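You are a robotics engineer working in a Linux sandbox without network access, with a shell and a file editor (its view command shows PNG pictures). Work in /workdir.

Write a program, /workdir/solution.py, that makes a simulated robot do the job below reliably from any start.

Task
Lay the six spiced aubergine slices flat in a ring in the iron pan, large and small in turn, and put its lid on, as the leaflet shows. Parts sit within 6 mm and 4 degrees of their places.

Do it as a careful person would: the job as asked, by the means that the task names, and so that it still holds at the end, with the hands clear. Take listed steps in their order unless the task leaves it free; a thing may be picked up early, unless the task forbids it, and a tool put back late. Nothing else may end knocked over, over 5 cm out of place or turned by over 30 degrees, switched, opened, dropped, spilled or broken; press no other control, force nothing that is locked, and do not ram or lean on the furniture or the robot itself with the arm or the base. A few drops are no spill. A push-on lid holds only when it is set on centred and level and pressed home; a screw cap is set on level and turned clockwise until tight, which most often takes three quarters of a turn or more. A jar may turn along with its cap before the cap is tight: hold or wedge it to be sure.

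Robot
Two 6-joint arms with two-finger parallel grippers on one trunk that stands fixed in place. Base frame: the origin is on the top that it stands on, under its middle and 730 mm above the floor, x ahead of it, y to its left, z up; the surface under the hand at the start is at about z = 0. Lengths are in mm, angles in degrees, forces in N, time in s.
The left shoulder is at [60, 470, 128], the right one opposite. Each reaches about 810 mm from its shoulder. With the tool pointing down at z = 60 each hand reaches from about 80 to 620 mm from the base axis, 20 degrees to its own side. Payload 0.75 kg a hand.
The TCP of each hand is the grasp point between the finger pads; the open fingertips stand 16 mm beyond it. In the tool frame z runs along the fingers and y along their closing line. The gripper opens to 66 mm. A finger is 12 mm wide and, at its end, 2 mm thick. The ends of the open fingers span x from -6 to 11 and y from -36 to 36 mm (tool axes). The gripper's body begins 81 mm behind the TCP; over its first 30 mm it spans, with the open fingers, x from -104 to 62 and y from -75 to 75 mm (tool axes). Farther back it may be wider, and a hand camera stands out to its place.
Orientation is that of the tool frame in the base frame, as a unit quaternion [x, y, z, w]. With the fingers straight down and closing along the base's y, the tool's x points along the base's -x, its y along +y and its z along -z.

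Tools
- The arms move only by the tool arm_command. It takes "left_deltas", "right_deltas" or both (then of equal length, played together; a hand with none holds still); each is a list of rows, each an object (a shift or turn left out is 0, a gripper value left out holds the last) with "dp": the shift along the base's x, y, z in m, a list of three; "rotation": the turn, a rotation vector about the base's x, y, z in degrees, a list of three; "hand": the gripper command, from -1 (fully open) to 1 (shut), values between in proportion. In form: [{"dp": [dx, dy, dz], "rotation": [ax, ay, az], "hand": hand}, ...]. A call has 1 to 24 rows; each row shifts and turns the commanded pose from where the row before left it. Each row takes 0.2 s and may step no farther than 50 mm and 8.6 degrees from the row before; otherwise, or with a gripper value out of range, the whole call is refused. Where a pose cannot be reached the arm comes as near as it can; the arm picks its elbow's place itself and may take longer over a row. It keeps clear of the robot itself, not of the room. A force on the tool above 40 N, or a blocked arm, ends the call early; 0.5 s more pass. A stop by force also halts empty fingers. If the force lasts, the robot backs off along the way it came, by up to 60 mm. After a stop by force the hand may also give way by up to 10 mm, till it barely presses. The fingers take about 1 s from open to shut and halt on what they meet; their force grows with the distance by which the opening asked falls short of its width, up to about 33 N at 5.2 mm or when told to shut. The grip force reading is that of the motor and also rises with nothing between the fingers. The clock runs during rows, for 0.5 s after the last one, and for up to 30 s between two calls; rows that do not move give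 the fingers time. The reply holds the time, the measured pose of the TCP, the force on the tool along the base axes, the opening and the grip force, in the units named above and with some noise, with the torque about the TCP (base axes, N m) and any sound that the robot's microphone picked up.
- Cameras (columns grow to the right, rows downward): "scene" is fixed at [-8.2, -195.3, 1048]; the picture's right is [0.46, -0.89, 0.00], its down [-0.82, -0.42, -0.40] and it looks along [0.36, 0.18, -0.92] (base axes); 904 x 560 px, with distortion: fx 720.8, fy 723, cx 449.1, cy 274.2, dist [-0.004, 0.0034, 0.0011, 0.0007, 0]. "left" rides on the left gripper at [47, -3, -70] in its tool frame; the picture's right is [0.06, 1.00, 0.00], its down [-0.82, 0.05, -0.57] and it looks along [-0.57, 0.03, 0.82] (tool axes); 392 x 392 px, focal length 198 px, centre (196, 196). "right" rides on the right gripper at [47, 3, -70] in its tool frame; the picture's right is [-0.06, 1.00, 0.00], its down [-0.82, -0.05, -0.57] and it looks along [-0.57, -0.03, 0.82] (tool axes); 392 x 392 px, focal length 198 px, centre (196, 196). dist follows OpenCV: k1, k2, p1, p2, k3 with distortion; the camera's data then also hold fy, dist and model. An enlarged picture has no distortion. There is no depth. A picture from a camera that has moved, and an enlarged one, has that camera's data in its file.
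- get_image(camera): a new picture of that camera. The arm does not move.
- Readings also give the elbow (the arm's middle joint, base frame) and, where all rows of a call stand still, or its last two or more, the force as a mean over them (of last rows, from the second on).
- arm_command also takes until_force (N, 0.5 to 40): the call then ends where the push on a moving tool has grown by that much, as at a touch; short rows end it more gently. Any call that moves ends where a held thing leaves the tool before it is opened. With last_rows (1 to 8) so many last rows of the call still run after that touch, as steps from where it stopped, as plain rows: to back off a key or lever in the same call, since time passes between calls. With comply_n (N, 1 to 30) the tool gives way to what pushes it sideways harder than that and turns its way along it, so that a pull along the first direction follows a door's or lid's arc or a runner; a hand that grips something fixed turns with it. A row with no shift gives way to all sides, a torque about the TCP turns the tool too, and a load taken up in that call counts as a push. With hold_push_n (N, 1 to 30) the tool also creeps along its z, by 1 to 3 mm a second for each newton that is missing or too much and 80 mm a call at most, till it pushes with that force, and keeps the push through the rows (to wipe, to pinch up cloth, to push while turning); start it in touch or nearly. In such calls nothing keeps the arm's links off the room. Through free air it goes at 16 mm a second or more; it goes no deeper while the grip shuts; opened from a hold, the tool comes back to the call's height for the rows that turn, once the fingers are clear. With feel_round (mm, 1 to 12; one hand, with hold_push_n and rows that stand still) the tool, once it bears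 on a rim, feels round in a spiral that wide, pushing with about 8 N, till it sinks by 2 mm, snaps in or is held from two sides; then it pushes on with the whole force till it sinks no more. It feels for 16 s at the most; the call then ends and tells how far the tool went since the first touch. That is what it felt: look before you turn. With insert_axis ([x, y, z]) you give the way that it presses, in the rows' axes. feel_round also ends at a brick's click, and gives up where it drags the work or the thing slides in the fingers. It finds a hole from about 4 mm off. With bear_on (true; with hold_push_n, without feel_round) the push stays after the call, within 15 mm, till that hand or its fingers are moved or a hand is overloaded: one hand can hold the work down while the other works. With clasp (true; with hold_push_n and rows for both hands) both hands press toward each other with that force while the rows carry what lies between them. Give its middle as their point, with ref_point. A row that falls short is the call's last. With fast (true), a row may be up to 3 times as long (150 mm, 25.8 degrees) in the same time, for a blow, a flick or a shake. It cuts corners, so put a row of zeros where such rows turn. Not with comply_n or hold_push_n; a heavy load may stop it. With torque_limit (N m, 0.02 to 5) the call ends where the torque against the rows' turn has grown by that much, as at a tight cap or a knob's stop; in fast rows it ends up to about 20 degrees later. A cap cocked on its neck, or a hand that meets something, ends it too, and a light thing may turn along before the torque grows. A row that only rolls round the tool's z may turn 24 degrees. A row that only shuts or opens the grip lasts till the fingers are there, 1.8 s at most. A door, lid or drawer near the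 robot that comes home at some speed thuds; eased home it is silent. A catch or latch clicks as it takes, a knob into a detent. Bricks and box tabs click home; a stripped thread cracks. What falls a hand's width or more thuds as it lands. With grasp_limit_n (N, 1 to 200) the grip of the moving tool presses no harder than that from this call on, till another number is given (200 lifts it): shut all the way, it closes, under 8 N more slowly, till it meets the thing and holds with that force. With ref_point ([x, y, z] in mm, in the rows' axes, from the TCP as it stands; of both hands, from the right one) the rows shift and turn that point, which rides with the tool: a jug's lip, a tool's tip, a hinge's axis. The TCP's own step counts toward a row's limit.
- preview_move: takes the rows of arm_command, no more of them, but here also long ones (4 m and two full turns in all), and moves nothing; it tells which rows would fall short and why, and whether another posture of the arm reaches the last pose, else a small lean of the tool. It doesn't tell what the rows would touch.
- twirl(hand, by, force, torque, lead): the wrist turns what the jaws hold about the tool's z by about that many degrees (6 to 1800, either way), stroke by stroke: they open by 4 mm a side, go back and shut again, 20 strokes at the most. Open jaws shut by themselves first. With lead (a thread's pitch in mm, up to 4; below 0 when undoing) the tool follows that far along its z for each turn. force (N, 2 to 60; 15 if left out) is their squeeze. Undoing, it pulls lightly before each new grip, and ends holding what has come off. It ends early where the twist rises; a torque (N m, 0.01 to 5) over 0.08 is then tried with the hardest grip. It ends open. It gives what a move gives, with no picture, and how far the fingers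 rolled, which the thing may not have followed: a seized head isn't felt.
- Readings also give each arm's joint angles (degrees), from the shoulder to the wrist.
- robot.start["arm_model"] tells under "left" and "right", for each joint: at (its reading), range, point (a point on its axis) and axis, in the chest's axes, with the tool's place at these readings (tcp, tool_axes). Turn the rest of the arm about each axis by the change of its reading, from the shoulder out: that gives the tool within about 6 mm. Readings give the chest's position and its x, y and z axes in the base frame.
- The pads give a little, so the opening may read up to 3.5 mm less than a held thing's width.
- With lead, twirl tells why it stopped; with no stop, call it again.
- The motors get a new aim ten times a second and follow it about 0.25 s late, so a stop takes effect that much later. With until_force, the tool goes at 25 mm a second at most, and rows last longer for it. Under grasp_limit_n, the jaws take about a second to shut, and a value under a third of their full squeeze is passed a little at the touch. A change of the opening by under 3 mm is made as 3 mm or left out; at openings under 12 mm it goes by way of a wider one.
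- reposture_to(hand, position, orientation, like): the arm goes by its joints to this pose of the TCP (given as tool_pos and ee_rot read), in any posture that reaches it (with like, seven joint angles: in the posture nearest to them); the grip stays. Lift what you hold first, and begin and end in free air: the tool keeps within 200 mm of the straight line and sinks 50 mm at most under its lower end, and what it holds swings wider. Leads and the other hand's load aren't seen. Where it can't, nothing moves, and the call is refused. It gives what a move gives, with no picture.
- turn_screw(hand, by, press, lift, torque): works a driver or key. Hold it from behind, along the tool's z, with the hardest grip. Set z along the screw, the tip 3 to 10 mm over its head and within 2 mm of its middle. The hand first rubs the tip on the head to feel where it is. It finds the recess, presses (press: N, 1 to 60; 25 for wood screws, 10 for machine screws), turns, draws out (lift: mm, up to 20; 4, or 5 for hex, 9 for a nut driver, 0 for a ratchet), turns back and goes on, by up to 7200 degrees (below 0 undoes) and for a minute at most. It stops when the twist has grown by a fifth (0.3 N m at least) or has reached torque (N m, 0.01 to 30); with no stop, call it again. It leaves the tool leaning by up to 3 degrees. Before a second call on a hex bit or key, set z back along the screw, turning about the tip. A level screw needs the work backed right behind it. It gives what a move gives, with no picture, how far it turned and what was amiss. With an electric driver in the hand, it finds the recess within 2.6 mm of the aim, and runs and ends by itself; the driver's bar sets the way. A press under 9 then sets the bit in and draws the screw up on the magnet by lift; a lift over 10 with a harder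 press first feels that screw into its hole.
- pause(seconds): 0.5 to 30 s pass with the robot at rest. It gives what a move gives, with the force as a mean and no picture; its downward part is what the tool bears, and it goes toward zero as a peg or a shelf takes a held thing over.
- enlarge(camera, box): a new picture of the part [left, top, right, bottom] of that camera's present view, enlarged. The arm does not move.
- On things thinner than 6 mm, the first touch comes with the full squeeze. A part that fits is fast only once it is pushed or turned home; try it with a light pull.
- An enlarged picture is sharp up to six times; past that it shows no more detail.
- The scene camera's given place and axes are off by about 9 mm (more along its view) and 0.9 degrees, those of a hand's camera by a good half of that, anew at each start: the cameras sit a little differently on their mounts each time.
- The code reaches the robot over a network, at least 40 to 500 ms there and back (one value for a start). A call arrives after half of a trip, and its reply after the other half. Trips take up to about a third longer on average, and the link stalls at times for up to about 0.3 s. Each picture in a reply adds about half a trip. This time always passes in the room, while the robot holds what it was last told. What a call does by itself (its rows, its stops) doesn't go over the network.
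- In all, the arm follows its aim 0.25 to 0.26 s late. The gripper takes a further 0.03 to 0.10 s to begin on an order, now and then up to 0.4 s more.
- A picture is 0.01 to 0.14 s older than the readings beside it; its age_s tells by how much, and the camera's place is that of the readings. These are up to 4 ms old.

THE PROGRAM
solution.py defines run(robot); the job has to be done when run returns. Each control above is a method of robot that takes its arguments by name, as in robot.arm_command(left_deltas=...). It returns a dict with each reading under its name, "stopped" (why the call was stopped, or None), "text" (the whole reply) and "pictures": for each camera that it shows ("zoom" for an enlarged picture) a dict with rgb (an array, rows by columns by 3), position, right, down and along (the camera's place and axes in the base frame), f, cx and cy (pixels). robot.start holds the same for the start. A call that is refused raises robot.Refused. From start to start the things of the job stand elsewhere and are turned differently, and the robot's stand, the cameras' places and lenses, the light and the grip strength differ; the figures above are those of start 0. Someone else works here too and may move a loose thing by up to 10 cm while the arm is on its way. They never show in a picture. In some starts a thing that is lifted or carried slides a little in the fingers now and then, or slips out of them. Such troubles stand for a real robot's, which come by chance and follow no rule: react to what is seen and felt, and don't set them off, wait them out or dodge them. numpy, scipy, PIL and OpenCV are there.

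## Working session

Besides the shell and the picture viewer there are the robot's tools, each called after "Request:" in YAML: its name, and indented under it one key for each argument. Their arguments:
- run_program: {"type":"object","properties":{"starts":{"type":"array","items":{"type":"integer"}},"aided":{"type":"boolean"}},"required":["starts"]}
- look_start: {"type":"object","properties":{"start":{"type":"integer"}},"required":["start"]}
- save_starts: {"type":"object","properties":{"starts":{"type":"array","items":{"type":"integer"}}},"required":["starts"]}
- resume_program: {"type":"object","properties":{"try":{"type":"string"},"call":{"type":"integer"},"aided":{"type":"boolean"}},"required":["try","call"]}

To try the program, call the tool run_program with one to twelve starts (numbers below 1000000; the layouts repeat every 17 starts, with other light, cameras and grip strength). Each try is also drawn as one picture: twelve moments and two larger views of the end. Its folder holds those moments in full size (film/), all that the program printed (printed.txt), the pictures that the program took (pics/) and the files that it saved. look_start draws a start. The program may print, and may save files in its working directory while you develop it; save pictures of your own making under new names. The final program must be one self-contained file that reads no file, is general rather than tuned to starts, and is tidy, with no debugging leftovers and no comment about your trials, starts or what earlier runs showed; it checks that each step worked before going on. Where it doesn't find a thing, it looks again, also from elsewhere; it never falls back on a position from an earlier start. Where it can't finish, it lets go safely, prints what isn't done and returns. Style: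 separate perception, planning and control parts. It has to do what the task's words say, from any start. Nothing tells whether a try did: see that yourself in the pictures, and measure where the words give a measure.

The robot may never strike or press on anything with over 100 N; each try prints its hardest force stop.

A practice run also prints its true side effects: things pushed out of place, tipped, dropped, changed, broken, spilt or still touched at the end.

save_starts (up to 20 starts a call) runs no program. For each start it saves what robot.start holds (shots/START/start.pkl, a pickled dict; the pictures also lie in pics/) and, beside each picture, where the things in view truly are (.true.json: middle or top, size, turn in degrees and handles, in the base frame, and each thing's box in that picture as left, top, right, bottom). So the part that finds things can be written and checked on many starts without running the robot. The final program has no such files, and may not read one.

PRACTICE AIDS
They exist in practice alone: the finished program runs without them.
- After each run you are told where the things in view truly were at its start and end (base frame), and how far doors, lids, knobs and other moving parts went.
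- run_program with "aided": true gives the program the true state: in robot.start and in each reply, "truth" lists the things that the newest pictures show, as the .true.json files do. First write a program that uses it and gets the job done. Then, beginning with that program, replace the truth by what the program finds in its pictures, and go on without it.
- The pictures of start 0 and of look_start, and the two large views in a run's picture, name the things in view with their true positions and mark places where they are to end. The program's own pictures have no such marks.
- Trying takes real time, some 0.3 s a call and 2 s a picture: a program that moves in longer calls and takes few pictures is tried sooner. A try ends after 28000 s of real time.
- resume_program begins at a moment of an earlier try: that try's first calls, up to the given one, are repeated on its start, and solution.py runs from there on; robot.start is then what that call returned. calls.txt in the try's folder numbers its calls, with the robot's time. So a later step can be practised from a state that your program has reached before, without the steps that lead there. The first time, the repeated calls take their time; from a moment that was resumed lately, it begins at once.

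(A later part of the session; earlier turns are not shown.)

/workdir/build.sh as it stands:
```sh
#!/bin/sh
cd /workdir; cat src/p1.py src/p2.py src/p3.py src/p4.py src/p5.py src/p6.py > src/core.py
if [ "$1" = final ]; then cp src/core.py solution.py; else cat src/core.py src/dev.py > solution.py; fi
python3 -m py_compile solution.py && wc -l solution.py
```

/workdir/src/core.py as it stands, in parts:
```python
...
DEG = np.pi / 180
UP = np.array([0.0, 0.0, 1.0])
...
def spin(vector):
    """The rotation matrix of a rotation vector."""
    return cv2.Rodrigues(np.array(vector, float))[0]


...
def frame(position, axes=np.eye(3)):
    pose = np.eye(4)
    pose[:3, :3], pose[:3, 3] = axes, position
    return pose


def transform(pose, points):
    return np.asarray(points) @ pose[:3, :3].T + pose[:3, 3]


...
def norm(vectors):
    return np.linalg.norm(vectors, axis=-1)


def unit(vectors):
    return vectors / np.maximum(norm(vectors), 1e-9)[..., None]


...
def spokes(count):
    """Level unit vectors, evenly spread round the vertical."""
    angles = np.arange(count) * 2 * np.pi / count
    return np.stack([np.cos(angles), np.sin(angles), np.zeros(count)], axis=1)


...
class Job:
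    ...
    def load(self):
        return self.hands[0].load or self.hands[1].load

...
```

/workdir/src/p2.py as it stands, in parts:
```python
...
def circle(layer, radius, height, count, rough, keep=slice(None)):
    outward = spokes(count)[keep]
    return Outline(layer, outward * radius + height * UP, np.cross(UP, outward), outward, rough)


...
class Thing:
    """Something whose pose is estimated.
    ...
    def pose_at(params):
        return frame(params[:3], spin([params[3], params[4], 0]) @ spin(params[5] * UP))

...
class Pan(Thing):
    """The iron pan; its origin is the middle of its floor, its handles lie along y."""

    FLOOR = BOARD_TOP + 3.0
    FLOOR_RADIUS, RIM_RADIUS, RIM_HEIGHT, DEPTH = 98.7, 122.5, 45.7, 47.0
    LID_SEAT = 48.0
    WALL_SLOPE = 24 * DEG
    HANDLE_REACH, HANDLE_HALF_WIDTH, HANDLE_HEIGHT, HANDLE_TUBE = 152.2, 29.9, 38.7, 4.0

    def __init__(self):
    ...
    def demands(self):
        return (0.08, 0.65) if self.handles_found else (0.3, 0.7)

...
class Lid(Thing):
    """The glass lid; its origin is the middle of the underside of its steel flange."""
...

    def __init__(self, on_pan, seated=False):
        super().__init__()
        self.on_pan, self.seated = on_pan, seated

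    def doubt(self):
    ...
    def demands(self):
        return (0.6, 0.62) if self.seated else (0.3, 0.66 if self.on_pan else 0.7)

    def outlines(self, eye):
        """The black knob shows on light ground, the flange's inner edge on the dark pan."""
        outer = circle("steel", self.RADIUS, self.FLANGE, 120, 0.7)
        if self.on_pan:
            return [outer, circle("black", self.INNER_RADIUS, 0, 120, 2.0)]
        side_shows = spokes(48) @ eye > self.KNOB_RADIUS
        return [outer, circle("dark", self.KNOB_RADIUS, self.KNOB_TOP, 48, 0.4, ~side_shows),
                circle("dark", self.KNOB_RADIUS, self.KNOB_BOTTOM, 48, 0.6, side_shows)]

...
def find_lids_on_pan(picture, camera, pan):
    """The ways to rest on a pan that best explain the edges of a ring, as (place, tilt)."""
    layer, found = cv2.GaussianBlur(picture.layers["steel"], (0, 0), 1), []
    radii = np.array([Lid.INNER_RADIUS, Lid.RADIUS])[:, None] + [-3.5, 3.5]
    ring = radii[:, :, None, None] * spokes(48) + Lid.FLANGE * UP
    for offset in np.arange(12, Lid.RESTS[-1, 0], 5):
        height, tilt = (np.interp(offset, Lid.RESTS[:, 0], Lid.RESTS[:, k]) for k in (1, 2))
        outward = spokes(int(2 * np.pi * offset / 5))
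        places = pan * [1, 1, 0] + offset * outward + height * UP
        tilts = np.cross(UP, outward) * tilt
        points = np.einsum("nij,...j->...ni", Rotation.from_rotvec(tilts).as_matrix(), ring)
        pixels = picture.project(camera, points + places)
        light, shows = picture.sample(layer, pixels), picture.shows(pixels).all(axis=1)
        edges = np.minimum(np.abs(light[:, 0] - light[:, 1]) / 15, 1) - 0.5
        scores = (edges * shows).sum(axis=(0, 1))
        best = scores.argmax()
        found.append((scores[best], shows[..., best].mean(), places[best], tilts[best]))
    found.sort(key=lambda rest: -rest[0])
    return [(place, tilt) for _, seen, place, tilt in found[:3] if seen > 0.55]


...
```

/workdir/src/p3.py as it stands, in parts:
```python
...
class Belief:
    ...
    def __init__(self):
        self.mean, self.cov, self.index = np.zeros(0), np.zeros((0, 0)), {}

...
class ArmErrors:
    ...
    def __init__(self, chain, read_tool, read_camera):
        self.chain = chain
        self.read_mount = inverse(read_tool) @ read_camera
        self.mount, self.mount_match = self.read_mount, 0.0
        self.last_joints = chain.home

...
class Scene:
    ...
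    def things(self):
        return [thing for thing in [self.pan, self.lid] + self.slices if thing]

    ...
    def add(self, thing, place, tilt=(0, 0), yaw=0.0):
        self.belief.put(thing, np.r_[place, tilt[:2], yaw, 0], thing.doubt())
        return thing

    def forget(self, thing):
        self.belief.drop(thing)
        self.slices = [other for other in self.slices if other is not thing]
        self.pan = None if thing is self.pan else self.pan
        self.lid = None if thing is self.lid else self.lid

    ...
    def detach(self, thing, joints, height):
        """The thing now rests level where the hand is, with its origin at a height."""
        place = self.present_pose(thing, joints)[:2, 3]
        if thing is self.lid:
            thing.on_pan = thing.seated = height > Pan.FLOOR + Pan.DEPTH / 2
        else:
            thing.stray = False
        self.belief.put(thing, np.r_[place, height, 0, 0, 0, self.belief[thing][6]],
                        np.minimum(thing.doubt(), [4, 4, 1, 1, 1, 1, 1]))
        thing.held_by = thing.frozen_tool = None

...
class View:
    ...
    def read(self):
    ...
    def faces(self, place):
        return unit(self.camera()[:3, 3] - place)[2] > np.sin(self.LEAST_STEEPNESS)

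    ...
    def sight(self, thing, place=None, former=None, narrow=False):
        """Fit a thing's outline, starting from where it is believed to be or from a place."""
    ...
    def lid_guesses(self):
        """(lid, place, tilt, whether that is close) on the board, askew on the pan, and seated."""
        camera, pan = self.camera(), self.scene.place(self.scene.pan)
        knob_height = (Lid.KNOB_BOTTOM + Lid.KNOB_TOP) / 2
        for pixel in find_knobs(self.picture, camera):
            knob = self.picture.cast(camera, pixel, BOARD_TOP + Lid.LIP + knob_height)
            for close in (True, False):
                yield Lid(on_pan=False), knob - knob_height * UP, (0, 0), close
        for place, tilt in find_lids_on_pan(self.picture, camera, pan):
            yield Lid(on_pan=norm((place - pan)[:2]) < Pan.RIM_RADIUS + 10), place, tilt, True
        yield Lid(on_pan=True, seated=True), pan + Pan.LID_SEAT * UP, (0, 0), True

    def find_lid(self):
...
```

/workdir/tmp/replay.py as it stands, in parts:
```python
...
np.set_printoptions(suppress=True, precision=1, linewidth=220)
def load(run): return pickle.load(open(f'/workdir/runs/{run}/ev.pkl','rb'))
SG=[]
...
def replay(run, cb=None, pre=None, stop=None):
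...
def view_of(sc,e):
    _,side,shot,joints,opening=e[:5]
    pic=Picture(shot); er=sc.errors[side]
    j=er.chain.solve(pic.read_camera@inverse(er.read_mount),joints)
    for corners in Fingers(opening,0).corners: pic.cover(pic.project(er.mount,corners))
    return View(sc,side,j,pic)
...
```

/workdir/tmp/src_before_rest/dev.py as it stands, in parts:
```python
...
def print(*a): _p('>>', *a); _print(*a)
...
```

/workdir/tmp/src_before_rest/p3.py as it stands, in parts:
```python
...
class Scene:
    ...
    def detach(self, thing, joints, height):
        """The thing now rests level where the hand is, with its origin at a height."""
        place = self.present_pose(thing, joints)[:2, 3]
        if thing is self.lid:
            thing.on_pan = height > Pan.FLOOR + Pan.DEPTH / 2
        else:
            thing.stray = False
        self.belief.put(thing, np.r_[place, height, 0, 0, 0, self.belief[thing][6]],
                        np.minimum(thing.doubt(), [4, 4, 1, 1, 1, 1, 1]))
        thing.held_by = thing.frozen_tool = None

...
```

View /workdir/tmp/s.png

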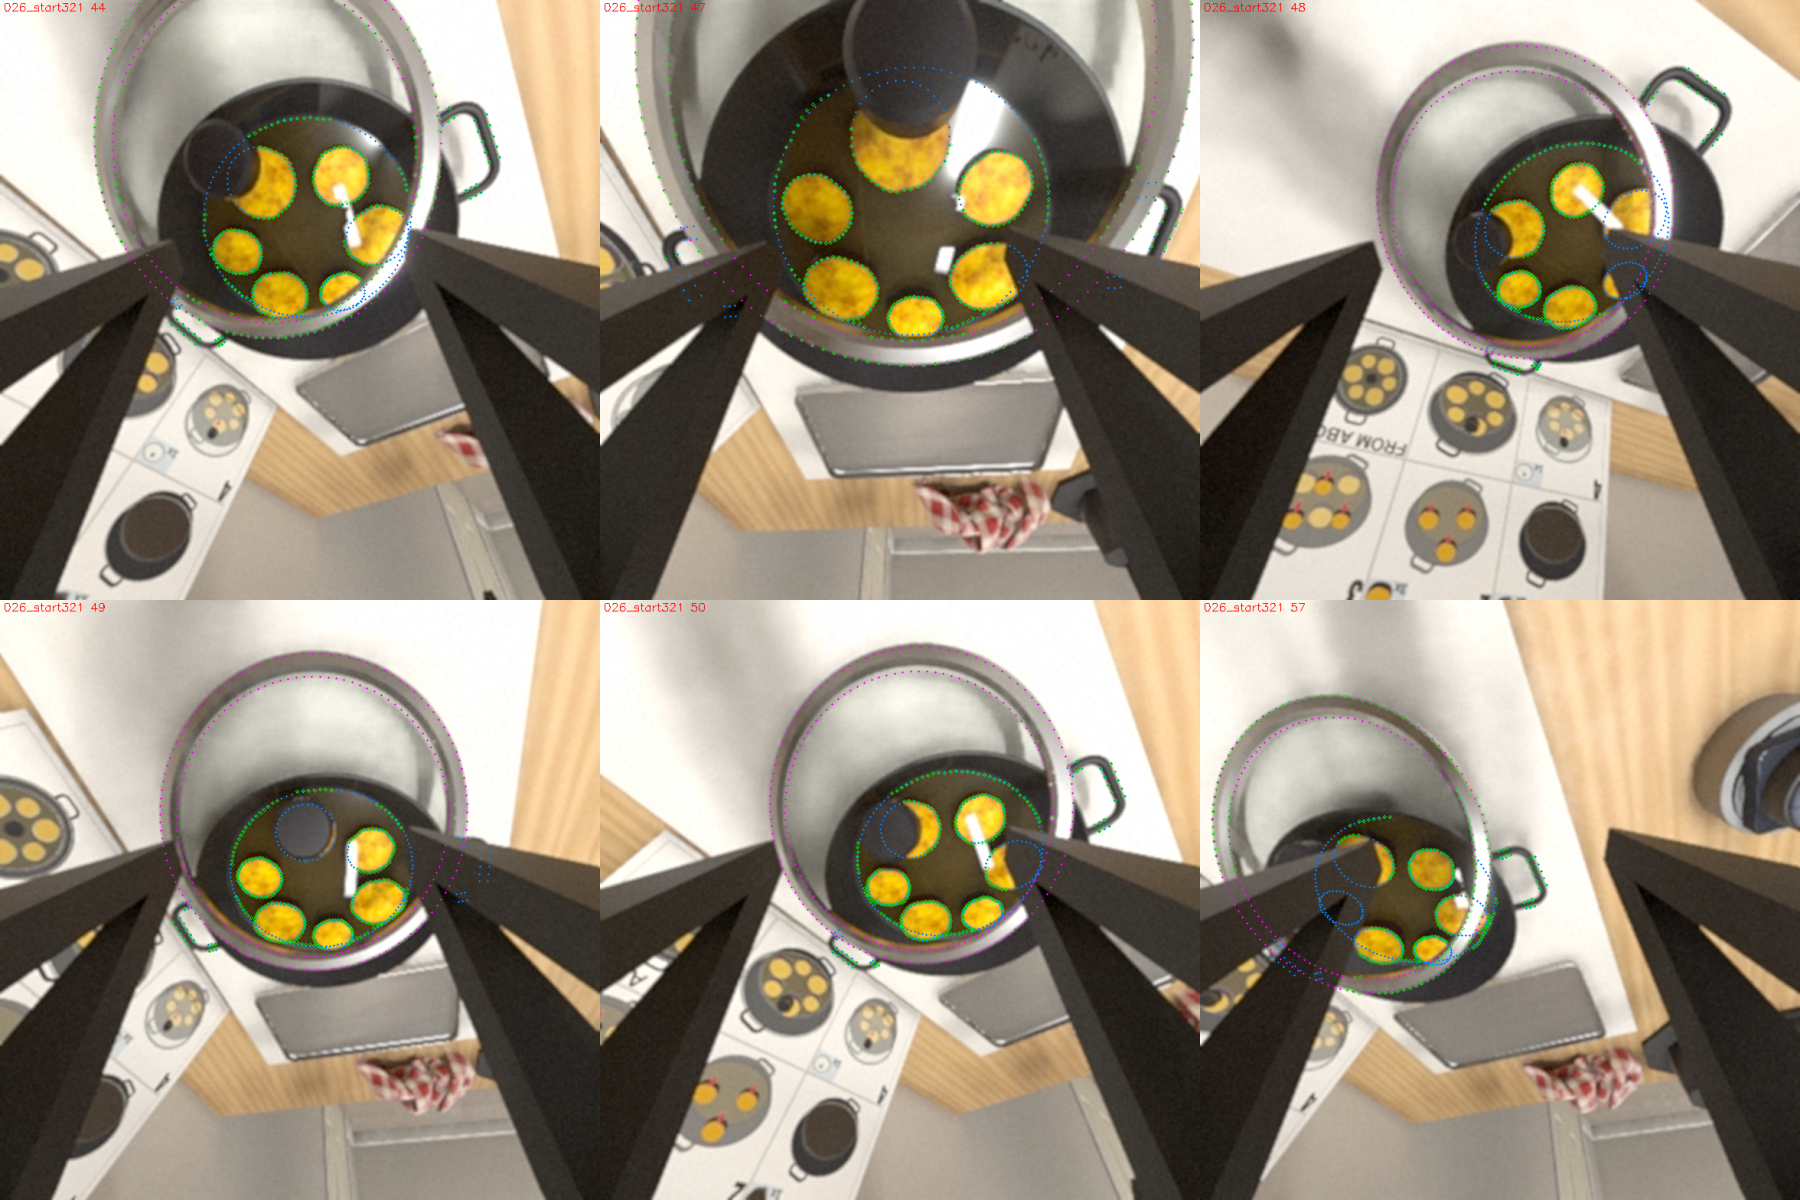

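```bash
cd /workdir; cp -r src tmp/src_before_inner; python3 - <<'P'
s=open('src/p2.py').read()
s=s.replace("""    def __init__(self, on_pan, seated=False):
        super().__init__()
        self.on_pan, self.seated = on_pan, seated
""","""    def __init__(self, off_pan):
        super().__init__()
        self.rest(off_pan)

    def rest(self, off_pan):
        \"\"\"Note how far it lies from the pan's middle, which decides how it looks.\"\"\"
        self.seated = norm(off_pan[:2]) < 6
        self.on_pan = norm(off_pan[:2]) < Pan.RIM_RADIUS + 10
        self.over_pan = norm((self.INNER_RADIUS * spokes(120) + off_pan)[:, :2]) < Pan.RIM_RADIUS
""")
s=s.replace("""circle("black", self.INNER_RADIUS, 0, 120, 2.0)]""","""circle("black", self.INNER_RADIUS, 0, 120, 2.0, self.over_pan)]""")
open('src/p2.py','w').write(s)
s=open('src/p3.py').read()
s=s.replace("""            thing.on_pan = thing.seated = height > Pan.FLOOR + Pan.DEPTH / 2
""","""            on_pan = height > Pan.FLOOR + Pan.DEPTH / 2
            thing.rest(np.zeros(3) if on_pan else np.r_[place, 0] - self.place(self.pan))
""")
s=s.replace("""                yield Lid(on_pan=False), knob - knob_height * UP, (0, 0), close
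""","""                yield Lid(np.full(3, np.inf)), knob - knob_height * UP, (0, 0), close
""")
s=s.replace("""            yield Lid(on_pan=norm((place - pan)[:2]) < Pan.RIM_RADIUS + 10), place, tilt, True
        yield Lid(on_pan=True, seated=True), pan + Pan.LID_SEAT * UP, (0, 0), True
""","""            yield Lid(place - pan), place, tilt, True
        yield Lid(np.zeros(3)), pan + Pan.LID_SEAT * UP, (0, 0), True
""")
open('src/p3.py','w').write(s)
P
./build.sh; cat > tmp/lidroc.py <<'P'
from replay import *
import glob
def truth(e,name): return next((t for t in e[6] or [] if name in t['name']),None)
def true_pose(sc,tl,tp):
    off=np.array(tl['centre'])-tp['centre']; d=norm(off[:2]); tilt=np.cross(UP,unit(off*[1,1,0]))*tl.get('tilt',0)*DEG*(-1 if d<40 else 1)
    return frame(sc.place(sc.pan)+[0,0,22]+off-23*spin(tilt)[:,2],spin(tilt)),d
rows=[]
for d in sorted(sum([glob.glob('/workdir/runs/'+a) for a in sys.argv[2:]],[])):
    run=d.split('/')[-1]; st={}
    def pre(k,sc,e):
        if sc.lid and sc.lid.held_by and e[4]>50: sc.forget(sc.lid)
    def cb(k,sc,e,sg):
        tl,tp=truth(e,'lid') or st.get('l'),truth(e,'iron pan') or st.get('p'); st['l'],st['p']=tl,tp
        if not tl or not sc.pan or any(t.held_by for t in sc.things()) or e[4]<60: return
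        if not sc.lid_wanted and k<34: return
        P,dd=true_pose(sc,tl,tp); v=view_of(sc,e); former=sc.lid
        for lid,place,tilt,close in list(v.lid_guesses()):
            if not v.faces(place): continue
            sc.add(lid,place,tilt); s=v.sight(lid,place,former,narrow=close)
            err=norm(transform(Thing.pose_at(s.params),[0,0,43])-transform(P,[0,0,43]))
            rows.append((run,k,dd,'S' if lid.seated else 'P' if lid.on_pan else 'B',norm((place-sc.place(sc.pan))[:2]),s.seen,s.match,err))
            sc.forget(lid)
    replay(run,cb,pre,stop=66)
pickle.dump(rows,open(sys.argv[1],'wb'))
P
cd tmp; (./lim lidroc.py roc_a.pkl '026*' & ./lim lidroc.py roc_b.pkl '023*' '024_start332' '024_start333' & ./lim lidroc.py roc_c.pkl '022*'; wait); nproc
```

```text
1857 solution.py
2
```

```bash
cd /workdir/tmp; cat > roc2.py <<'P'
import pickle,numpy as np,sys
from collections import defaultdict
rows=sum([pickle.load(open(f,'rb')) for f in sys.argv[1:]],[])
g=defaultdict(list)
for r in rows: g[r[0],r[1]].append(r)
bins=[(0,6),(6,30),(30,70),(70,132),(132,250),(250,999)]
for lo,hi in bins:
    good=[];bad=[];beat=0
    for k,rs in g.items():
        if lo<=rs[0][2]<hi:
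            ok=lambda r:r[5]>(0.6 if r[3]=='S' else 0.3)
            a=max([r[6] for r in rs if ok(r) and r[7]<12]+[0]); b=max([(r[6],r) for r in rs if ok(r) and r[7]>=12]+[(0,None)],key=lambda x:x[0])
            good.append(a); bad.append(b[0])
            if b[0]>0.66 and b[0]>a: print('   false',b[1][:2],'d=%.0f'%b[1][2],b[1][3],'guess %.0f seen %.2f match %.2f err %.0f'%b[1][4:],'good %.2f'%a)
    print((lo,hi),len(good),'good',np.percentile(good,[10,25,50,75]).round(2),'bad',np.percentile(bad,[50,75,90,97,100]).round(2))
P
./lim roc2.py roc_a.pkl roc_b.pkl roc_c.pkl
```

```text
(0, 6) 43 good [0.77 0.81 0.84 0.86] bad [0.38 0.44 0.48 0.51 0.56]
(6, 30) 47 good [0.   0.71 0.77 0.85] bad [0.36 0.44 0.49 0.55 0.64]
   false ('024_start332', 16) d=51 P guess 32 seen 0.59 match 0.77 err 22 good 0.00
   false ('024_start332', 57) d=47 P guess 27 seen 0.61 match 0.79 err 23 good 0.00
(30, 70) 18 good [0.   0.   0.43 0.91] bad [0.58 0.67 0.73 0.78 0.79]
(70, 132) 179 good [0.   0.   0.76 0.83] bad [0.43 0.49 0.6  0.69 0.79]
   false ('023_start320', 48) d=167 B guess 172 seen 0.66 match 0.73 err 14 good 0.70
   false ('023_start324', 51) d=159 B guess 147 seen 0.43 match 0.81 err 12 good 0.72
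(132, 250) 36 good [0.   0.   0.71 0.91] bad [0.4  0.48 0.52 0.73 0.81]
   false ('026_start348', 34) d=300 B guess 296 seen 0.84 match 0.72 err 14 good 0.00
(250, 999) 234 good [0.  0.  0.  0.9] bad [0.34 0.39 0.43 0.47 0.72]
```

```bash
cd /workdir/tmp; (./lim lidlab.py '026*' > o1.txt & ./lim lidlab.py '023_start321' '023_start326' '024*' > o2.txt; wait); cat o1.txt o2.txt
```

```text
026_start321 
  [320,0] 40:0.93(4) 41:0.99(4) 42:0.98(4) 43:0.98(4) 
  [88,22] 44:P0.81(9) 45:P0.81(7) 46:P0.77(5) 47:P0.87(5) 48:P0.76(5) 49:P0.80(5) 50:P0.75(4) 51:- 52:- 53:- 54:P0.71(2) 55:- 56:P0.80(3) 57:P0.88(3) 58:P0.76(3) 59:P0.81(3) 60:P0.81(3) 61:- 62:- 63:- 64:P0.75(2) 65:P0.75(3) 66:P0.76(2) 67:P0.76(2) 68:- 69:- 70:- 17s
026_start326 
  [338,0] 40:0.98(2) 41:0.99(2) 42:0.97(1) 43:0.99(1) 
  [90,21] 44:P0.77(1) 45:P0.78(0) 46:P0.86(1) 47:P0.87(1) 48:P0.85(1) 49:P0.83(1) 50:- 51:- 52:- 53:P0.81(1) 54:P0.81(1) 55:P0.84(1) 56:P0.82(1) 57:- 58:- 59:- 60:- 61:- 62:P0.86(1) 63:P0.92(1) 64:P0.81(1) 65:P0.84(1) 66:P0.79(1) 67:P0.68(1) 68:P0.83(1) 21s
026_start344 
  [356,0] 40:0.91(6) 41:0.92(6) 42:0.97(7) 43:1.00(8) 
  [110,19] 44:P0.86(2) 45:P0.83(2) 46:P0.92(2) 47:P0.77(2) 48:P0.87(1) 49:P0.82(1) 50:- 51:- 52:P0.77(2) 53:P0.76(2) 54:P0.75(2) 55:P0.87(2) 56:P0.79(2) 57:- 58:- 59:P0.73(5) 60:P0.77(2) 61:P0.79(1) 62:P0.86(1) 63:P0.87(1) 64:- 65:- 66:P0.83(2) 67:P0.78(2) 68:P0.76(2) 69:P0.85(2) 70:P0.80(2) 20s
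026_start345 
  [337,0] 40:0.96(3) 41:0.98(3) 42:0.97(3) 43:1.00(3) 
  [94,21] 44:P0.76(2) 45:P0.73(1) 46:P0.87(2) 47:P0.69(1) 48:- 49:- 50:P0.67(1) 51:- 52:P0.83(1) 53:P0.82(1) 54:P0.79(1) 55:P0.82(1) 56:P0.82(1) 57:- 58:- 59:- 60:P0.72(2) 61:- 62:P0.83(1) 63:P0.70(1) 64:P0.71(1) 65:P0.81(1) 
  [24,6] 68:S0.65(9) 69:- 70:- 19s
026_start346 
  [326,0] 40:0.94(2) 41:0.99(2) 42:0.99(2) 43:0.85(2) 
  [96,21] 44:P0.78(3) 45:P0.74(3) 46:P0.78(2) 47:P0.77(2) 48:P0.99(2) 49:P0.73(2) 50:P0.77(2) 51:P0.85(1) 52:P0.84(1) 53:P0.69(1) 54:P0.68(1) 
  [22,6] 57:S0.75(9) 58:P0.68(0) 59:- 60:- 
  [2,0] 63:S0.83(2) 64:S0.81(2) 14s
026_start347 
  [325,0] 40:0.91(7) 41:0.98(5) 42:0.97(5) 43:1.00(5) 
  [10,3] 44:P0.78(2) 45:P0.86(1) 46:P0.87(1) 47:P0.82(2) 48:P0.80(2) 49:P0.83(2) 50:P0.67(2) 
  [18,4] 53:P0.82(2) 54:P0.76(2) 55:P0.68(1) 56:- 
  [1,0] 59:S0.84(2) 60:S0.79(2) 15s
026_start348 
  [300,0] 40:0.95(8) 41:0.97(6) 42:0.95(5) 43:0.98(5) 
  [90,21] 44:P0.80(2) 45:P0.79(2) 46:P0.77(2) 47:P0.87(2) 48:P0.67(1) 49:P0.81(1) 50:P0.83(1) 51:P0.70(82) 52:- 
  [11,3] 55:P0.78(2) 56:P0.75(3) 57:P0.84(3) 58:P0.75(3) 
  [4,0] 61:S0.87(2) 62:S0.75(1) 16s
026_start349 
  [321,0] 40:1.00(4) 41:0.99(4) 42:0.94(4) 43:0.95(4) 
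  [86,22] 44:0.83(0) 45:0.85(1) 46:0.82(1) 47:- 48:0.82(1) 49:0.90(1) 50:0.70(1) 51:0.79(1) 
  [23,6] 54:P0.68(1) 55:P0.78(0) 56:P0.74(0) 57:- 58:- 59:- 60:- 61:- 62:P0.75(0) 63:P0.79(0) 64:P0.74(1) 65:P0.76(0) 66:P0.73(0) 67:P0.71(0) 68:P0.67(1) 20s
023_start321 
  [320,0] 44:0.91(5) 45:1.00(5) 46:0.96(5) 47:0.98(5) 
  [87,22] 48:P0.80(9) 49:P0.79(8) 50:P0.74(6) 51:P0.89(5) 52:- 53:- 54:P0.83(4) 55:P0.74(4) 56:- 57:P0.83(4) 58:P0.92(3) 59:P0.77(3) 60:- 61:- 62:- 63:- 64:P0.68(3) 65:P0.70(2) 66:P0.79(2) 67:P0.78(2) 68:- 69:- 70:- 16s
023_start326 
  [338,0] 40:0.99(2) 41:0.98(2) 42:0.97(1) 43:1.00(1) 
  [85,22] 44:P0.76(0) 45:P0.79(1) 46:P0.87(1) 47:- 48:- 49:- 50:P0.75(1) 51:- 52:P0.82(1) 53:P0.86(1) 54:P0.73(1) 55:- 56:- 57:- 58:- 59:P0.72(2) 60:P0.66(1) 61:P0.84(1) 62:P0.77(1) 63:- 64:- 65:- 66:P0.72(2) 67:- 68:P0.74(1) 69:P0.80(2) 70:P0.86(2) 18s
024_start330 
  [325,0] 4:0.90(3) 5:0.97(4) 6:1.00(4) 
  [100,20] 7:P0.88(1) 8:P0.82(1) 9:P0.88(1) 10:P0.69(1) 11:P0.81(1) 12:P0.92(1) 13:P0.88(1) 14:P0.85(1) 
  [89,22] 15:P0.87(1) 16:P0.87(1) 17:P0.75(1) 18:- 19:P0.86(1) 20:P0.83(1) 21:P0.76(1) 22:P0.84(1) 
  [121,18] 23:P0.89(1) 24:P0.97(1) 25:P0.90(1) 26:- 27:P0.97(1) 28:P0.88(1) 29:P0.97(1) 30:P0.79(1) 
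  [33,9] 31:P0.89(1) 32:P0.83(1) 33:P0.79(1) 34:- 35:P0.75(2) 36:P0.89(2) 37:P0.94(2) 38:P0.90(2) 
  [27,7] 39:P0.89(1) 40:P0.77(1) 41:P0.80(1) 42:- 43:P0.69(1) 44:P0.86(1) 45:P0.90(1) 46:P0.84(1) 
  [89,22] 47:P0.94(1) 48:P0.78(1) 49:P0.86(1) 50:- 51:P0.77(1) 52:P0.92(1) 53:P0.82(1) 54:P0.82(1) 
  [22,6] 55:P0.90(1) 56:P0.75(1) 57:P0.86(1) 58:- 59:P0.76(1) 60:P0.88(1) 61:P0.97(1) 62:P0.83(1) 16s
024_start331 
  [300,0] 3:0.96(3) 4:0.97(4) 5:1.00(4) 
  [91,21] 6:P0.89(2) 7:P0.84(1) 8:P0.96(1) 9:- 10:P0.91(1) 11:P0.87(1) 12:P0.92(1) 13:P0.94(1) 14:- 15:- 16:- 17:P0.68(2) 18:- 19:P0.94(1) 20:P0.98(1) 21:P0.85(1) 22:- 23:P0.82(1) 24:P0.73(1) 25:P0.87(1) 26:- 27:- 28:- 29:P0.74(5) 30:- 31:P0.81(1) 32:P0.73(1) 33:P0.97(1) 34:- 35:- 36:- 37:- 38:- 39:- 40:P0.81(0) 41:P0.73(1) 42:P0.96(1) 43:- 44:- 45:- 46:- 47:P0.77(1) 48:- 49:P0.97(1) 50:P0.97(1) 51:P0.90(1) 52:- 53:- 54:- 55:- 56:P0.72(1) 57:- 58:P0.92(1) 59:P0.98(1) 60:P0.87(1) 61:- 62:- 63:- 64:- 65:- 66:- 67:P0.82(1) 68:P0.85(1) 69:P0.97(1) 70:- 31s
024_start332 
  [321,0] 3:1.00(4) 4:0.95(4) 5:0.98(4) 
  [88,21] 6:P0.91(2) 7:P0.84(1) 8:P0.92(1) 9:P0.85(1) 10:P0.85(1) 11:P0.92(1) 12:P0.94(1) 13:P0.85(1) 
  [51,0] 14:P0.91(1) 15:P0.86(1) 16:P0.90(1) 17:P0.93(1) 18:P0.92(1) 19:P0.90(1) 20:P0.95(1) 21:P0.92(1) 
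  [13,4] 22:P0.91(2) 23:P0.83(2) 24:P0.94(2) 25:P0.87(2) 26:P0.80(2) 27:P0.93(2) 28:P0.92(2) 29:P0.92(2) 30:P0.88(2) 
  [124,18] 31:P0.97(1) 32:P0.91(1) 33:P0.99(1) 34:P0.94(2) 35:P0.93(1) 36:P0.95(2) 37:P0.95(1) 38:P0.92(1) 
  [98,20] 39:P0.87(2) 40:P0.87(2) 41:P0.96(1) 42:P0.78(2) 43:P0.93(1) 44:P0.86(1) 45:P0.93(1) 46:P0.85(1) 
  [22,6] 47:P0.97(2) 48:P0.90(2) 49:P0.95(1) 50:P0.85(1) 51:P0.82(2) 52:P0.97(1) 53:P0.98(2) 54:P0.97(2) 
  [47,0] 55:P0.95(1) 56:P0.85(1) 57:P0.98(1) 58:P0.93(1) 59:P0.93(1) 60:P0.93(1) 61:P0.95(1) 62:P0.94(1) 12s
024_start333 
  [329,0] 3:0.97(1) 4:0.97(1) 5:1.00(1) 
  [124,18] 6:- 7:- 8:- 9:- 10:P0.96(3) 11:P0.95(2) 12:P0.95(2) 13:P0.78(2) 
  [41,0] 14:P0.89(2) 15:P0.78(2) 16:P0.93(2) 17:- 18:P0.86(2) 19:P0.90(2) 20:P0.97(2) 21:P0.91(2) 
  [17,5] 22:P0.92(2) 23:P0.85(1) 24:P0.82(1) 25:- 26:P0.82(2) 27:P0.90(2) 28:P0.97(2) 29:P0.93(2) 
  [87,22] 30:P0.90(1) 31:P0.74(2) 32:P0.87(2) 33:- 34:P0.74(2) 35:P0.90(2) 36:P0.87(2) 37:P0.75(2) 
  [23,6] 38:P0.88(2) 39:P0.73(2) 40:P0.85(2) 41:- 42:P0.73(2) 43:P0.84(2) 44:P0.96(2) 45:P0.94(2) 
  [90,21] 46:P0.93(9) 47:P0.67(8) 48:P0.89(7) 49:- 50:P0.82(4) 51:P0.96(4) 52:P0.86(4) 53:P0.81(3) 
  [100,20] 54:P0.86(2) 55:P0.80(2) 56:P0.99(2) 57:P0.72(2) 58:P0.73(2) 59:P0.90(2) 60:P0.86(2) 61:P0.84(2) 14s
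```

```bash
cd /workdir; grep -E "pic |TAKE|>>" runs/026_start348/dev.txt | sed -n '48,80p' | sed -E 's/ d \[[^]]*\]//; s/ (lar|sma):[0-9.\/]+//g' | cut -c1-120; cd tmp; ./lim replay.py s.png 026_start348:49,50,51,52
```

```text
  pic 41 t=331 r [ 297.2 -298.4  187.8] n=6 Lid:0.88/0.97
TAKE Lid [ 354.5 -284.6   14.1    0.2   -0.3    0.     0. ] lean 9 cost 0.0
  pic 42 t=338 r [ 356.9 -283.9  128.1] n=6 Lid:0.62/0.95
  pic 43 t=341 r [ 358.1 -281.1   95.2] n=6 Lid:0.51/0.99
>> FAULT drop Lid 0.99
>> Trouble: fake slip
  pic 44 t=365 r [292.7 -58.  234. ] n=6 Lid:0.69/0.69
  pic 45 t=370 r [313.5 -99.3 233.6] n=6 Pan:0.51/0.79
  pic 46 t=375 r [290.3 -17.6 160.9] n=6 Lid:0.53/0.71 Pan:0.38/0.79
  pic 47 t=380 r [334.4 -38.3 166.3] n=6 Lid:0.47/0.83 Pan:0.37/0.77
  pic 48 t=386 r [ 276.2 -105.9  244.8] n=6 Pan:0.52/0.91
  pic 49 t=392 r [ 323.7 -131.7  239. ] n=6 Pan:0.58/0.96
  pic 50 t=396 r [ 298.8 -121.8  241.1] n=6 Lid:0.88/0.66 Pan:0.60/0.98
TAKE Lid [331.3 -67.8  60.2  21.1   1.    0.    0. ] lean 9 cost 0.3
  pic 51 t=404 r [334.7 -83.8 176.9] n=6 Pan:0.26/0.93
  pic 52 t=408 r [333.9 -84.8 134.3] n=6 Lid:0.33/0.81 Pan:0.19/0.81
>> FAULT mislay Lid [-7.  11.3  0. ]
  pic 53 t=423 r [321.9  26.4 139.6] n=6 Pan:0.22/0.94 held [ 8.   1.1 47.4] [21.   0.5]
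  pic 54 t=427 r [324.9  24.9 128.3] n=6 Pan:0.18/1.00 held [ 8.   1.1 47.4] [21.   0.5]
  pic 55 t=442 r [249.5 -37.6 229. ] n=6 Lid:0.88/0.80 Pan:0.56/0.91
  pic 56 t=448 r [325.2 -71.5 224.9] n=6 Lid:0.86/0.73 Pan:0.48/0.90
TAKE Lid [323.6  26.3  62.7   0.   -0.    0.    0.1] lean 9 cost 0.0
  pic 57 t=455 r [323.8  29.  178.8] n=6 Pan:0.42/0.90
  pic 58 t=458 r [324.   27.9 140.8] n=6 Pan:0.24/0.97
  pic 59 t=469 r [334.1  10.9 131.6] n=6 Pan:0.23/0.97 held [ 4.8  2.4 47. ] [ 0. -0.]
  pic 60 t=473 r [331.7  11.7 129.2] n=6 Pan:0.20/1.00 held [ 4.8  2.4 47. ] [ 0. -0.]
  pic 61 t=487 r [280.4 -26.7 246. ] n=6 Lid:0.87/0.89 Pan:0.86/0.87
  pic 62 t=492 r [328.2 -87.  226.8] n=6 Lid:0.88/0.75 Pan:0.64/0.86
>> Done.
pic 49 r [ 323.6 -131.7  238.7] n=6 Lid:0.82/0.81 Pan:0.57/0.96 lar:1.00/1.00 lar:0.88/1.00 sma:0.78/1.00 sma:1.00/1.00 sma:1.00/0.85
pic 50 r [ 298.6 -121.8  241.1] n=6 Lid:0.83/0.83 Pan:0.60/0.99 lar:0.53/1.00 lar:1.00/1.00 lar:0.38/1.00 sma:0.68/1.00 sma:1.00/1.00 sma:0.93/0.92
pic 51 r [334.6 -83.8 176.2] n=6 Lid:0.59/0.70 Pan:0.29/0.67 lar:0.45/1.00 lar:1.00/1.00 sma:0.57/1.00 sma:1.00/0.88
pic 52 r [333.5 -85.2 134.4] n=5 lar:0.60/1.00 lar:1.00/1.00 sma:0.68/1.00
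```

View /workdir/tmp/s.png

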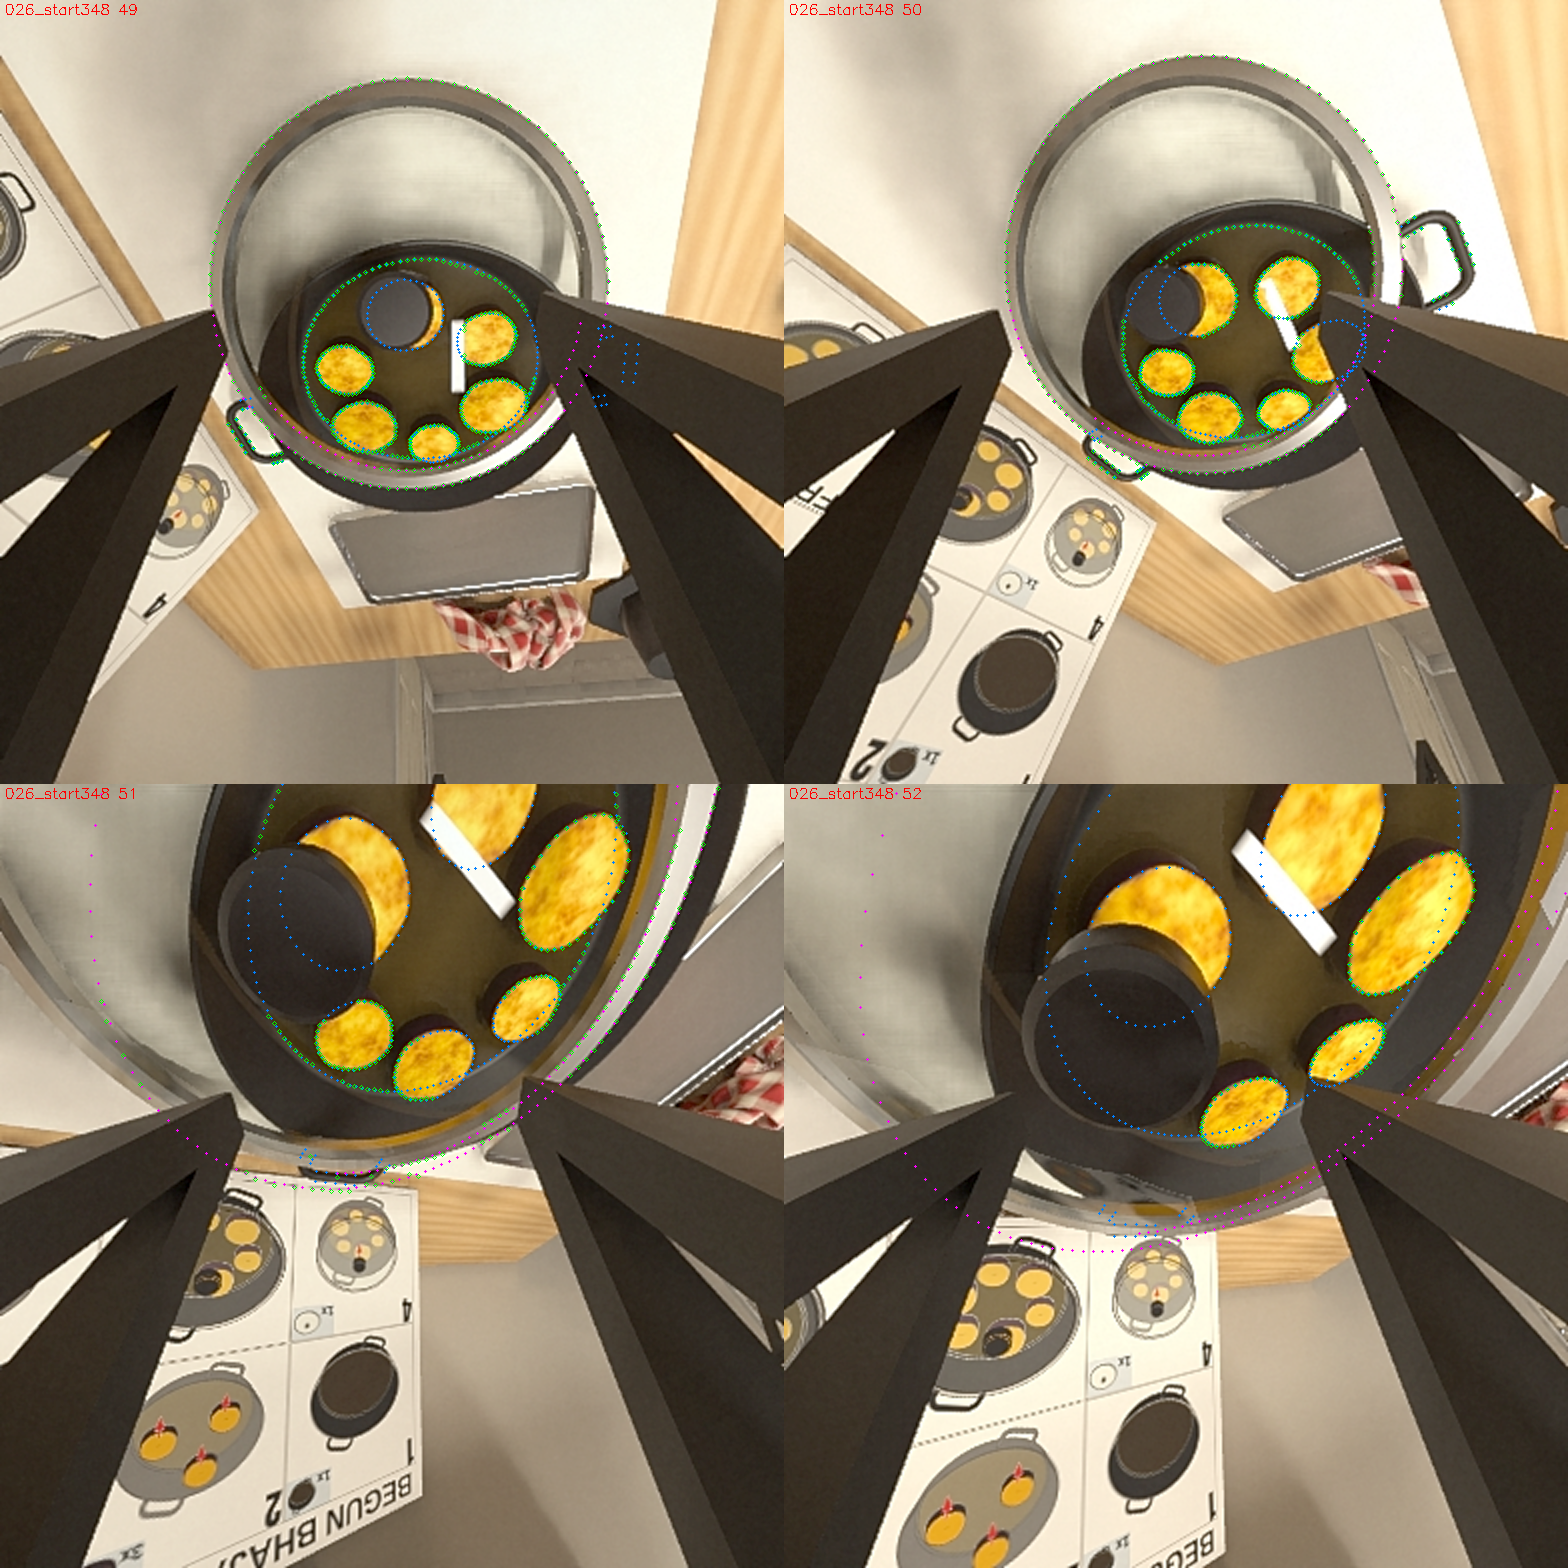

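```bash
cd /workdir; python3 - <<'P'
s=open('src/p2.py').read()
s=s.replace("(0.3, 0.66 if self.on_pan else 0.7)","(0.3, 0.7)")
s=s.replace("found[:3] if seen > 0.55]","found[:3] if seen > 0.65]")
open('src/p2.py','w').write(s)
P
./build.sh; cd tmp; (./lim lidlab.py '026*' > o1.txt & ./lim lidlab.py '023_start32[0146]' '024_start33[023]' > o2.txt; wait); cat o1.txt o2.txt
```

```text
1857 solution.py
026_start321 
  [320,0] 40:0.93(4) 41:0.99(4) 42:0.98(4) 43:0.98(4) 
  [88,22] 44:P0.81(9) 45:P0.81(7) 46:P0.77(5) 47:P0.87(5) 48:P0.76(5) 49:P0.80(5) 50:P0.75(4) 51:- 52:- 53:- 54:P0.71(2) 55:- 56:P0.80(3) 57:P0.88(3) 58:P0.76(3) 59:P0.81(3) 60:P0.81(3) 61:- 62:- 63:- 64:P0.75(2) 65:P0.75(3) 66:P0.76(2) 67:P0.76(2) 68:- 69:- 70:- 18s
026_start326 
  [338,0] 40:0.98(2) 41:0.99(2) 42:0.97(1) 43:0.99(1) 
  [90,21] 44:- 45:- 46:- 47:P0.86(0) 48:P0.86(0) 49:P0.83(0) 50:- 51:- 52:- 53:P0.82(1) 54:P0.81(1) 55:P0.84(1) 56:P0.83(1) 57:- 58:- 59:- 60:- 61:- 62:P0.85(1) 63:P0.92(1) 64:P0.81(1) 65:P0.84(1) 66:P0.79(1) 67:- 68:P0.83(1) 15s
026_start344 
  [356,0] 40:0.91(6) 41:0.92(6) 42:0.97(7) 43:1.00(8) 
  [110,19] 44:- 45:- 46:- 47:P0.77(2) 48:P0.84(1) 49:P0.82(1) 50:- 51:- 52:- 53:P0.80(1) 54:P0.75(1) 55:P0.87(1) 56:P0.81(1) 57:- 58:- 59:- 60:P0.79(2) 61:P0.72(2) 62:P0.86(2) 63:P0.83(2) 64:- 65:- 66:- 67:P0.80(1) 68:P0.75(2) 69:P0.84(2) 70:P0.84(2) 16s
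026_start345 
  [337,0] 40:0.96(3) 41:0.98(3) 42:0.97(3) 43:1.00(3) 
  [94,21] 44:- 45:- 46:- 47:- 48:- 49:- 50:P0.71(2) 51:- 52:P0.83(2) 53:P0.81(2) 54:P0.78(1) 55:P0.81(1) 56:P0.85(1) 57:- 58:- 59:- 60:P0.71(2) 61:- 62:P0.85(1) 63:P0.77(2) 64:- 65:P0.78(1) 
  [24,6] 68:S0.66(9) 69:- 70:- 22s
026_start346 
  [326,0] 40:0.94(2) 41:0.99(2) 42:0.99(2) 43:0.85(2) 
  [96,21] 44:P0.73(4) 45:P0.74(3) 46:P0.77(2) 47:P0.81(2) 48:P1.00(2) 49:P0.72(2) 50:P0.76(2) 51:P0.84(1) 52:P0.85(1) 53:- 54:- 
  [22,6] 57:S0.75(9) 58:- 59:- 60:- 
  [2,0] 63:S0.86(2) 64:S0.83(2) 17s
026_start347 
  [325,0] 40:0.91(7) 41:0.98(5) 42:0.97(5) 43:1.00(5) 
  [10,3] 44:P0.78(2) 45:P0.86(1) 46:P0.87(1) 47:P0.82(2) 48:P0.80(2) 49:P0.83(2) 50:- 
  [18,4] 53:P0.82(2) 54:P0.77(1) 55:- 56:- 
  [1,0] 59:S0.85(2) 60:S0.79(2) 16s
026_start348 
  [300,0] 40:0.95(8) 41:0.97(6) 42:0.95(5) 43:0.98(5) 
  [90,21] 44:P0.80(2) 45:P0.79(2) 46:P0.77(2) 47:P0.87(2) 48:P0.78(1) 49:P0.81(0) 50:P0.82(0) 51:- 52:P0.79(1) 
  [11,3] 55:S0.76(6) 56:S0.75(5) 57:- 58:- 
  [4,0] 61:S0.88(1) 62:S0.75(1) 17s
026_start349 
  [321,0] 40:1.00(4) 41:0.99(4) 42:0.94(4) 43:0.95(4) 
  [86,22] 44:0.83(0) 45:0.85(1) 46:0.82(1) 47:- 48:0.82(1) 49:0.90(1) 50:0.70(1) 51:0.79(1) 
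  [23,6] 54:- 55:P0.76(1) 56:P0.75(0) 57:- 58:- 59:- 60:- 61:- 62:P0.75(0) 63:P0.79(1) 64:P0.74(1) 65:P0.76(0) 66:P0.73(0) 67:P0.71(1) 68:- 20s
023_start320 
  [370,0] 40:0.97(8) 41:0.99(8) 42:0.98(7) 43:1.00(6) 
  [167,16] 44:- 45:- 46:- 47:0.87(3) 48:- 49:0.89(4) 50:0.94(3) 51:- 52:0.96(3) 53:0.95(2) 54:0.87(2) 55:0.88(2) 
  [0,0] 58:S0.85(1) 59:S0.88(1) 13s
023_start321 
  [320,0] 44:0.91(5) 45:1.00(5) 46:0.96(5) 47:0.98(5) 
  [87,22] 48:P0.80(9) 49:P0.79(8) 50:P0.74(6) 51:P0.89(5) 52:- 53:- 54:P0.83(4) 55:P0.74(4) 56:- 57:P0.83(4) 58:P0.92(3) 59:P0.77(3) 60:- 61:- 62:- 63:- 64:P0.73(2) 65:P0.71(2) 66:P0.81(2) 67:P0.78(2) 68:- 69:- 70:- 13s
023_start324 
  [295,0] 44:0.96(1) 45:0.89(2) 46:0.98(2) 47:1.00(2) 
  [159,16] 48:- 49:- 50:- 51:- 52:- 53:- 54:0.82(1) 55:- 56:0.97(1) 57:0.87(1) 58:0.85(1) 59:0.85(1) 
  [1,0] 62:S0.79(2) 63:S0.84(1) 12s
023_start326 
  [338,0] 40:0.99(2) 41:0.98(2) 42:0.97(1) 43:1.00(1) 
  [85,22] 44:P0.76(0) 45:P0.79(1) 46:P0.87(1) 47:- 48:- 49:- 50:P0.75(1) 51:- 52:P0.82(1) 53:P0.86(1) 54:P0.73(1) 55:- 56:- 57:- 58:- 59:P0.72(2) 60:- 61:P0.83(1) 62:P0.77(1) 63:- 64:- 65:- 66:P0.71(1) 67:- 68:P0.74(1) 69:P0.80(2) 70:P0.86(2) 17s
024_start330 
  [325,0] 4:0.90(3) 5:0.97(4) 6:1.00(4) 
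  [100,20] 7:P0.88(1) 8:P0.82(1) 9:P0.88(1) 10:- 11:P0.82(1) 12:P0.92(1) 13:P0.88(1) 14:P0.85(1) 
  [89,22] 15:P0.87(1) 16:P0.86(1) 17:P0.76(1) 18:- 19:P0.86(1) 20:P0.82(1) 21:P0.76(1) 22:P0.82(1) 
  [121,18] 23:- 24:- 25:- 26:- 27:P0.97(2) 28:P0.90(1) 29:P0.95(1) 30:P0.84(1) 
  [33,9] 31:P0.89(1) 32:P0.83(1) 33:P0.78(1) 34:- 35:P0.76(2) 36:P0.89(2) 37:P0.94(2) 38:P0.87(2) 
  [27,7] 39:P0.90(1) 40:P0.77(1) 41:P0.74(1) 42:- 43:P0.74(3) 44:P0.86(1) 45:P0.91(1) 46:P0.85(1) 
  [89,22] 47:P0.76(16) 48:- 49:- 50:- 51:P0.77(9) 52:P0.90(8) 53:P0.83(8) 54:P0.85(7) 
  [22,6] 55:P0.88(1) 56:P0.72(1) 57:P0.85(1) 58:- 59:P0.75(1) 60:P0.89(1) 61:P0.96(1) 62:P0.87(1) 16s
024_start332 
  [321,0] 3:1.00(4) 4:0.95(4) 5:0.98(4) 
  [88,21] 6:P0.91(2) 7:P0.84(1) 8:P0.92(1) 9:P0.85(1) 10:P0.85(1) 11:P0.92(1) 12:P0.94(1) 13:P0.85(1) 
  [51,0] 14:P0.91(1) 15:P0.86(1) 16:P0.90(1) 17:P0.93(1) 18:P0.92(1) 19:P0.90(1) 20:P0.95(1) 21:P0.92(1) 
  [13,4] 22:P0.91(2) 23:P0.83(2) 24:P0.94(2) 25:P0.87(2) 26:P0.80(2) 27:P0.93(2) 28:P0.92(2) 29:P0.92(2) 30:P0.88(2) 
  [124,18] 31:- 32:- 33:- 34:P0.77(2) 35:P0.93(2) 36:P0.95(2) 37:P0.95(2) 38:P0.89(1) 
  [98,20] 39:- 40:- 41:- 42:- 43:P0.92(1) 44:P0.87(2) 45:P0.92(2) 46:P0.84(1) 
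  [22,6] 47:P0.97(1) 48:P0.91(2) 49:P0.96(1) 50:P0.84(1) 51:P0.81(1) 52:P0.97(1) 53:P0.98(1) 54:P0.97(2) 
  [47,0] 55:P0.95(1) 56:P0.85(1) 57:P0.97(1) 58:P0.93(1) 59:P0.93(1) 60:P0.94(1) 61:P0.95(1) 62:P0.94(1) 19s
024_start333 
  [329,0] 3:0.97(1) 4:0.97(1) 5:1.00(1) 
  [124,18] 6:- 7:- 8:- 9:- 10:P0.96(3) 11:P0.95(2) 12:P0.95(2) 13:P0.78(2) 
  [41,0] 14:P0.89(2) 15:P0.78(2) 16:P0.93(2) 17:- 18:P0.86(2) 19:P0.90(2) 20:P0.97(2) 21:P0.91(2) 
  [17,5] 22:P0.92(2) 23:P0.85(1) 24:P0.82(1) 25:- 26:P0.82(2) 27:P0.90(2) 28:P0.97(2) 29:P0.93(2) 
  [87,22] 30:P0.90(1) 31:P0.74(2) 32:P0.87(2) 33:- 34:P0.74(2) 35:P0.90(2) 36:P0.87(2) 37:P0.75(2) 
  [23,6] 38:P0.88(2) 39:P0.73(2) 40:P0.85(2) 41:- 42:P0.73(2) 43:P0.84(2) 44:P0.96(2) 45:P0.94(2) 
  [90,21] 46:- 47:- 48:- 49:- 50:P0.79(3) 51:P0.95(2) 52:P0.80(2) 53:P0.84(2) 
  [100,20] 54:- 55:- 56:- 57:- 58:P0.79(3) 59:P0.88(2) 60:P0.83(2) 61:P0.77(2) 18s
```

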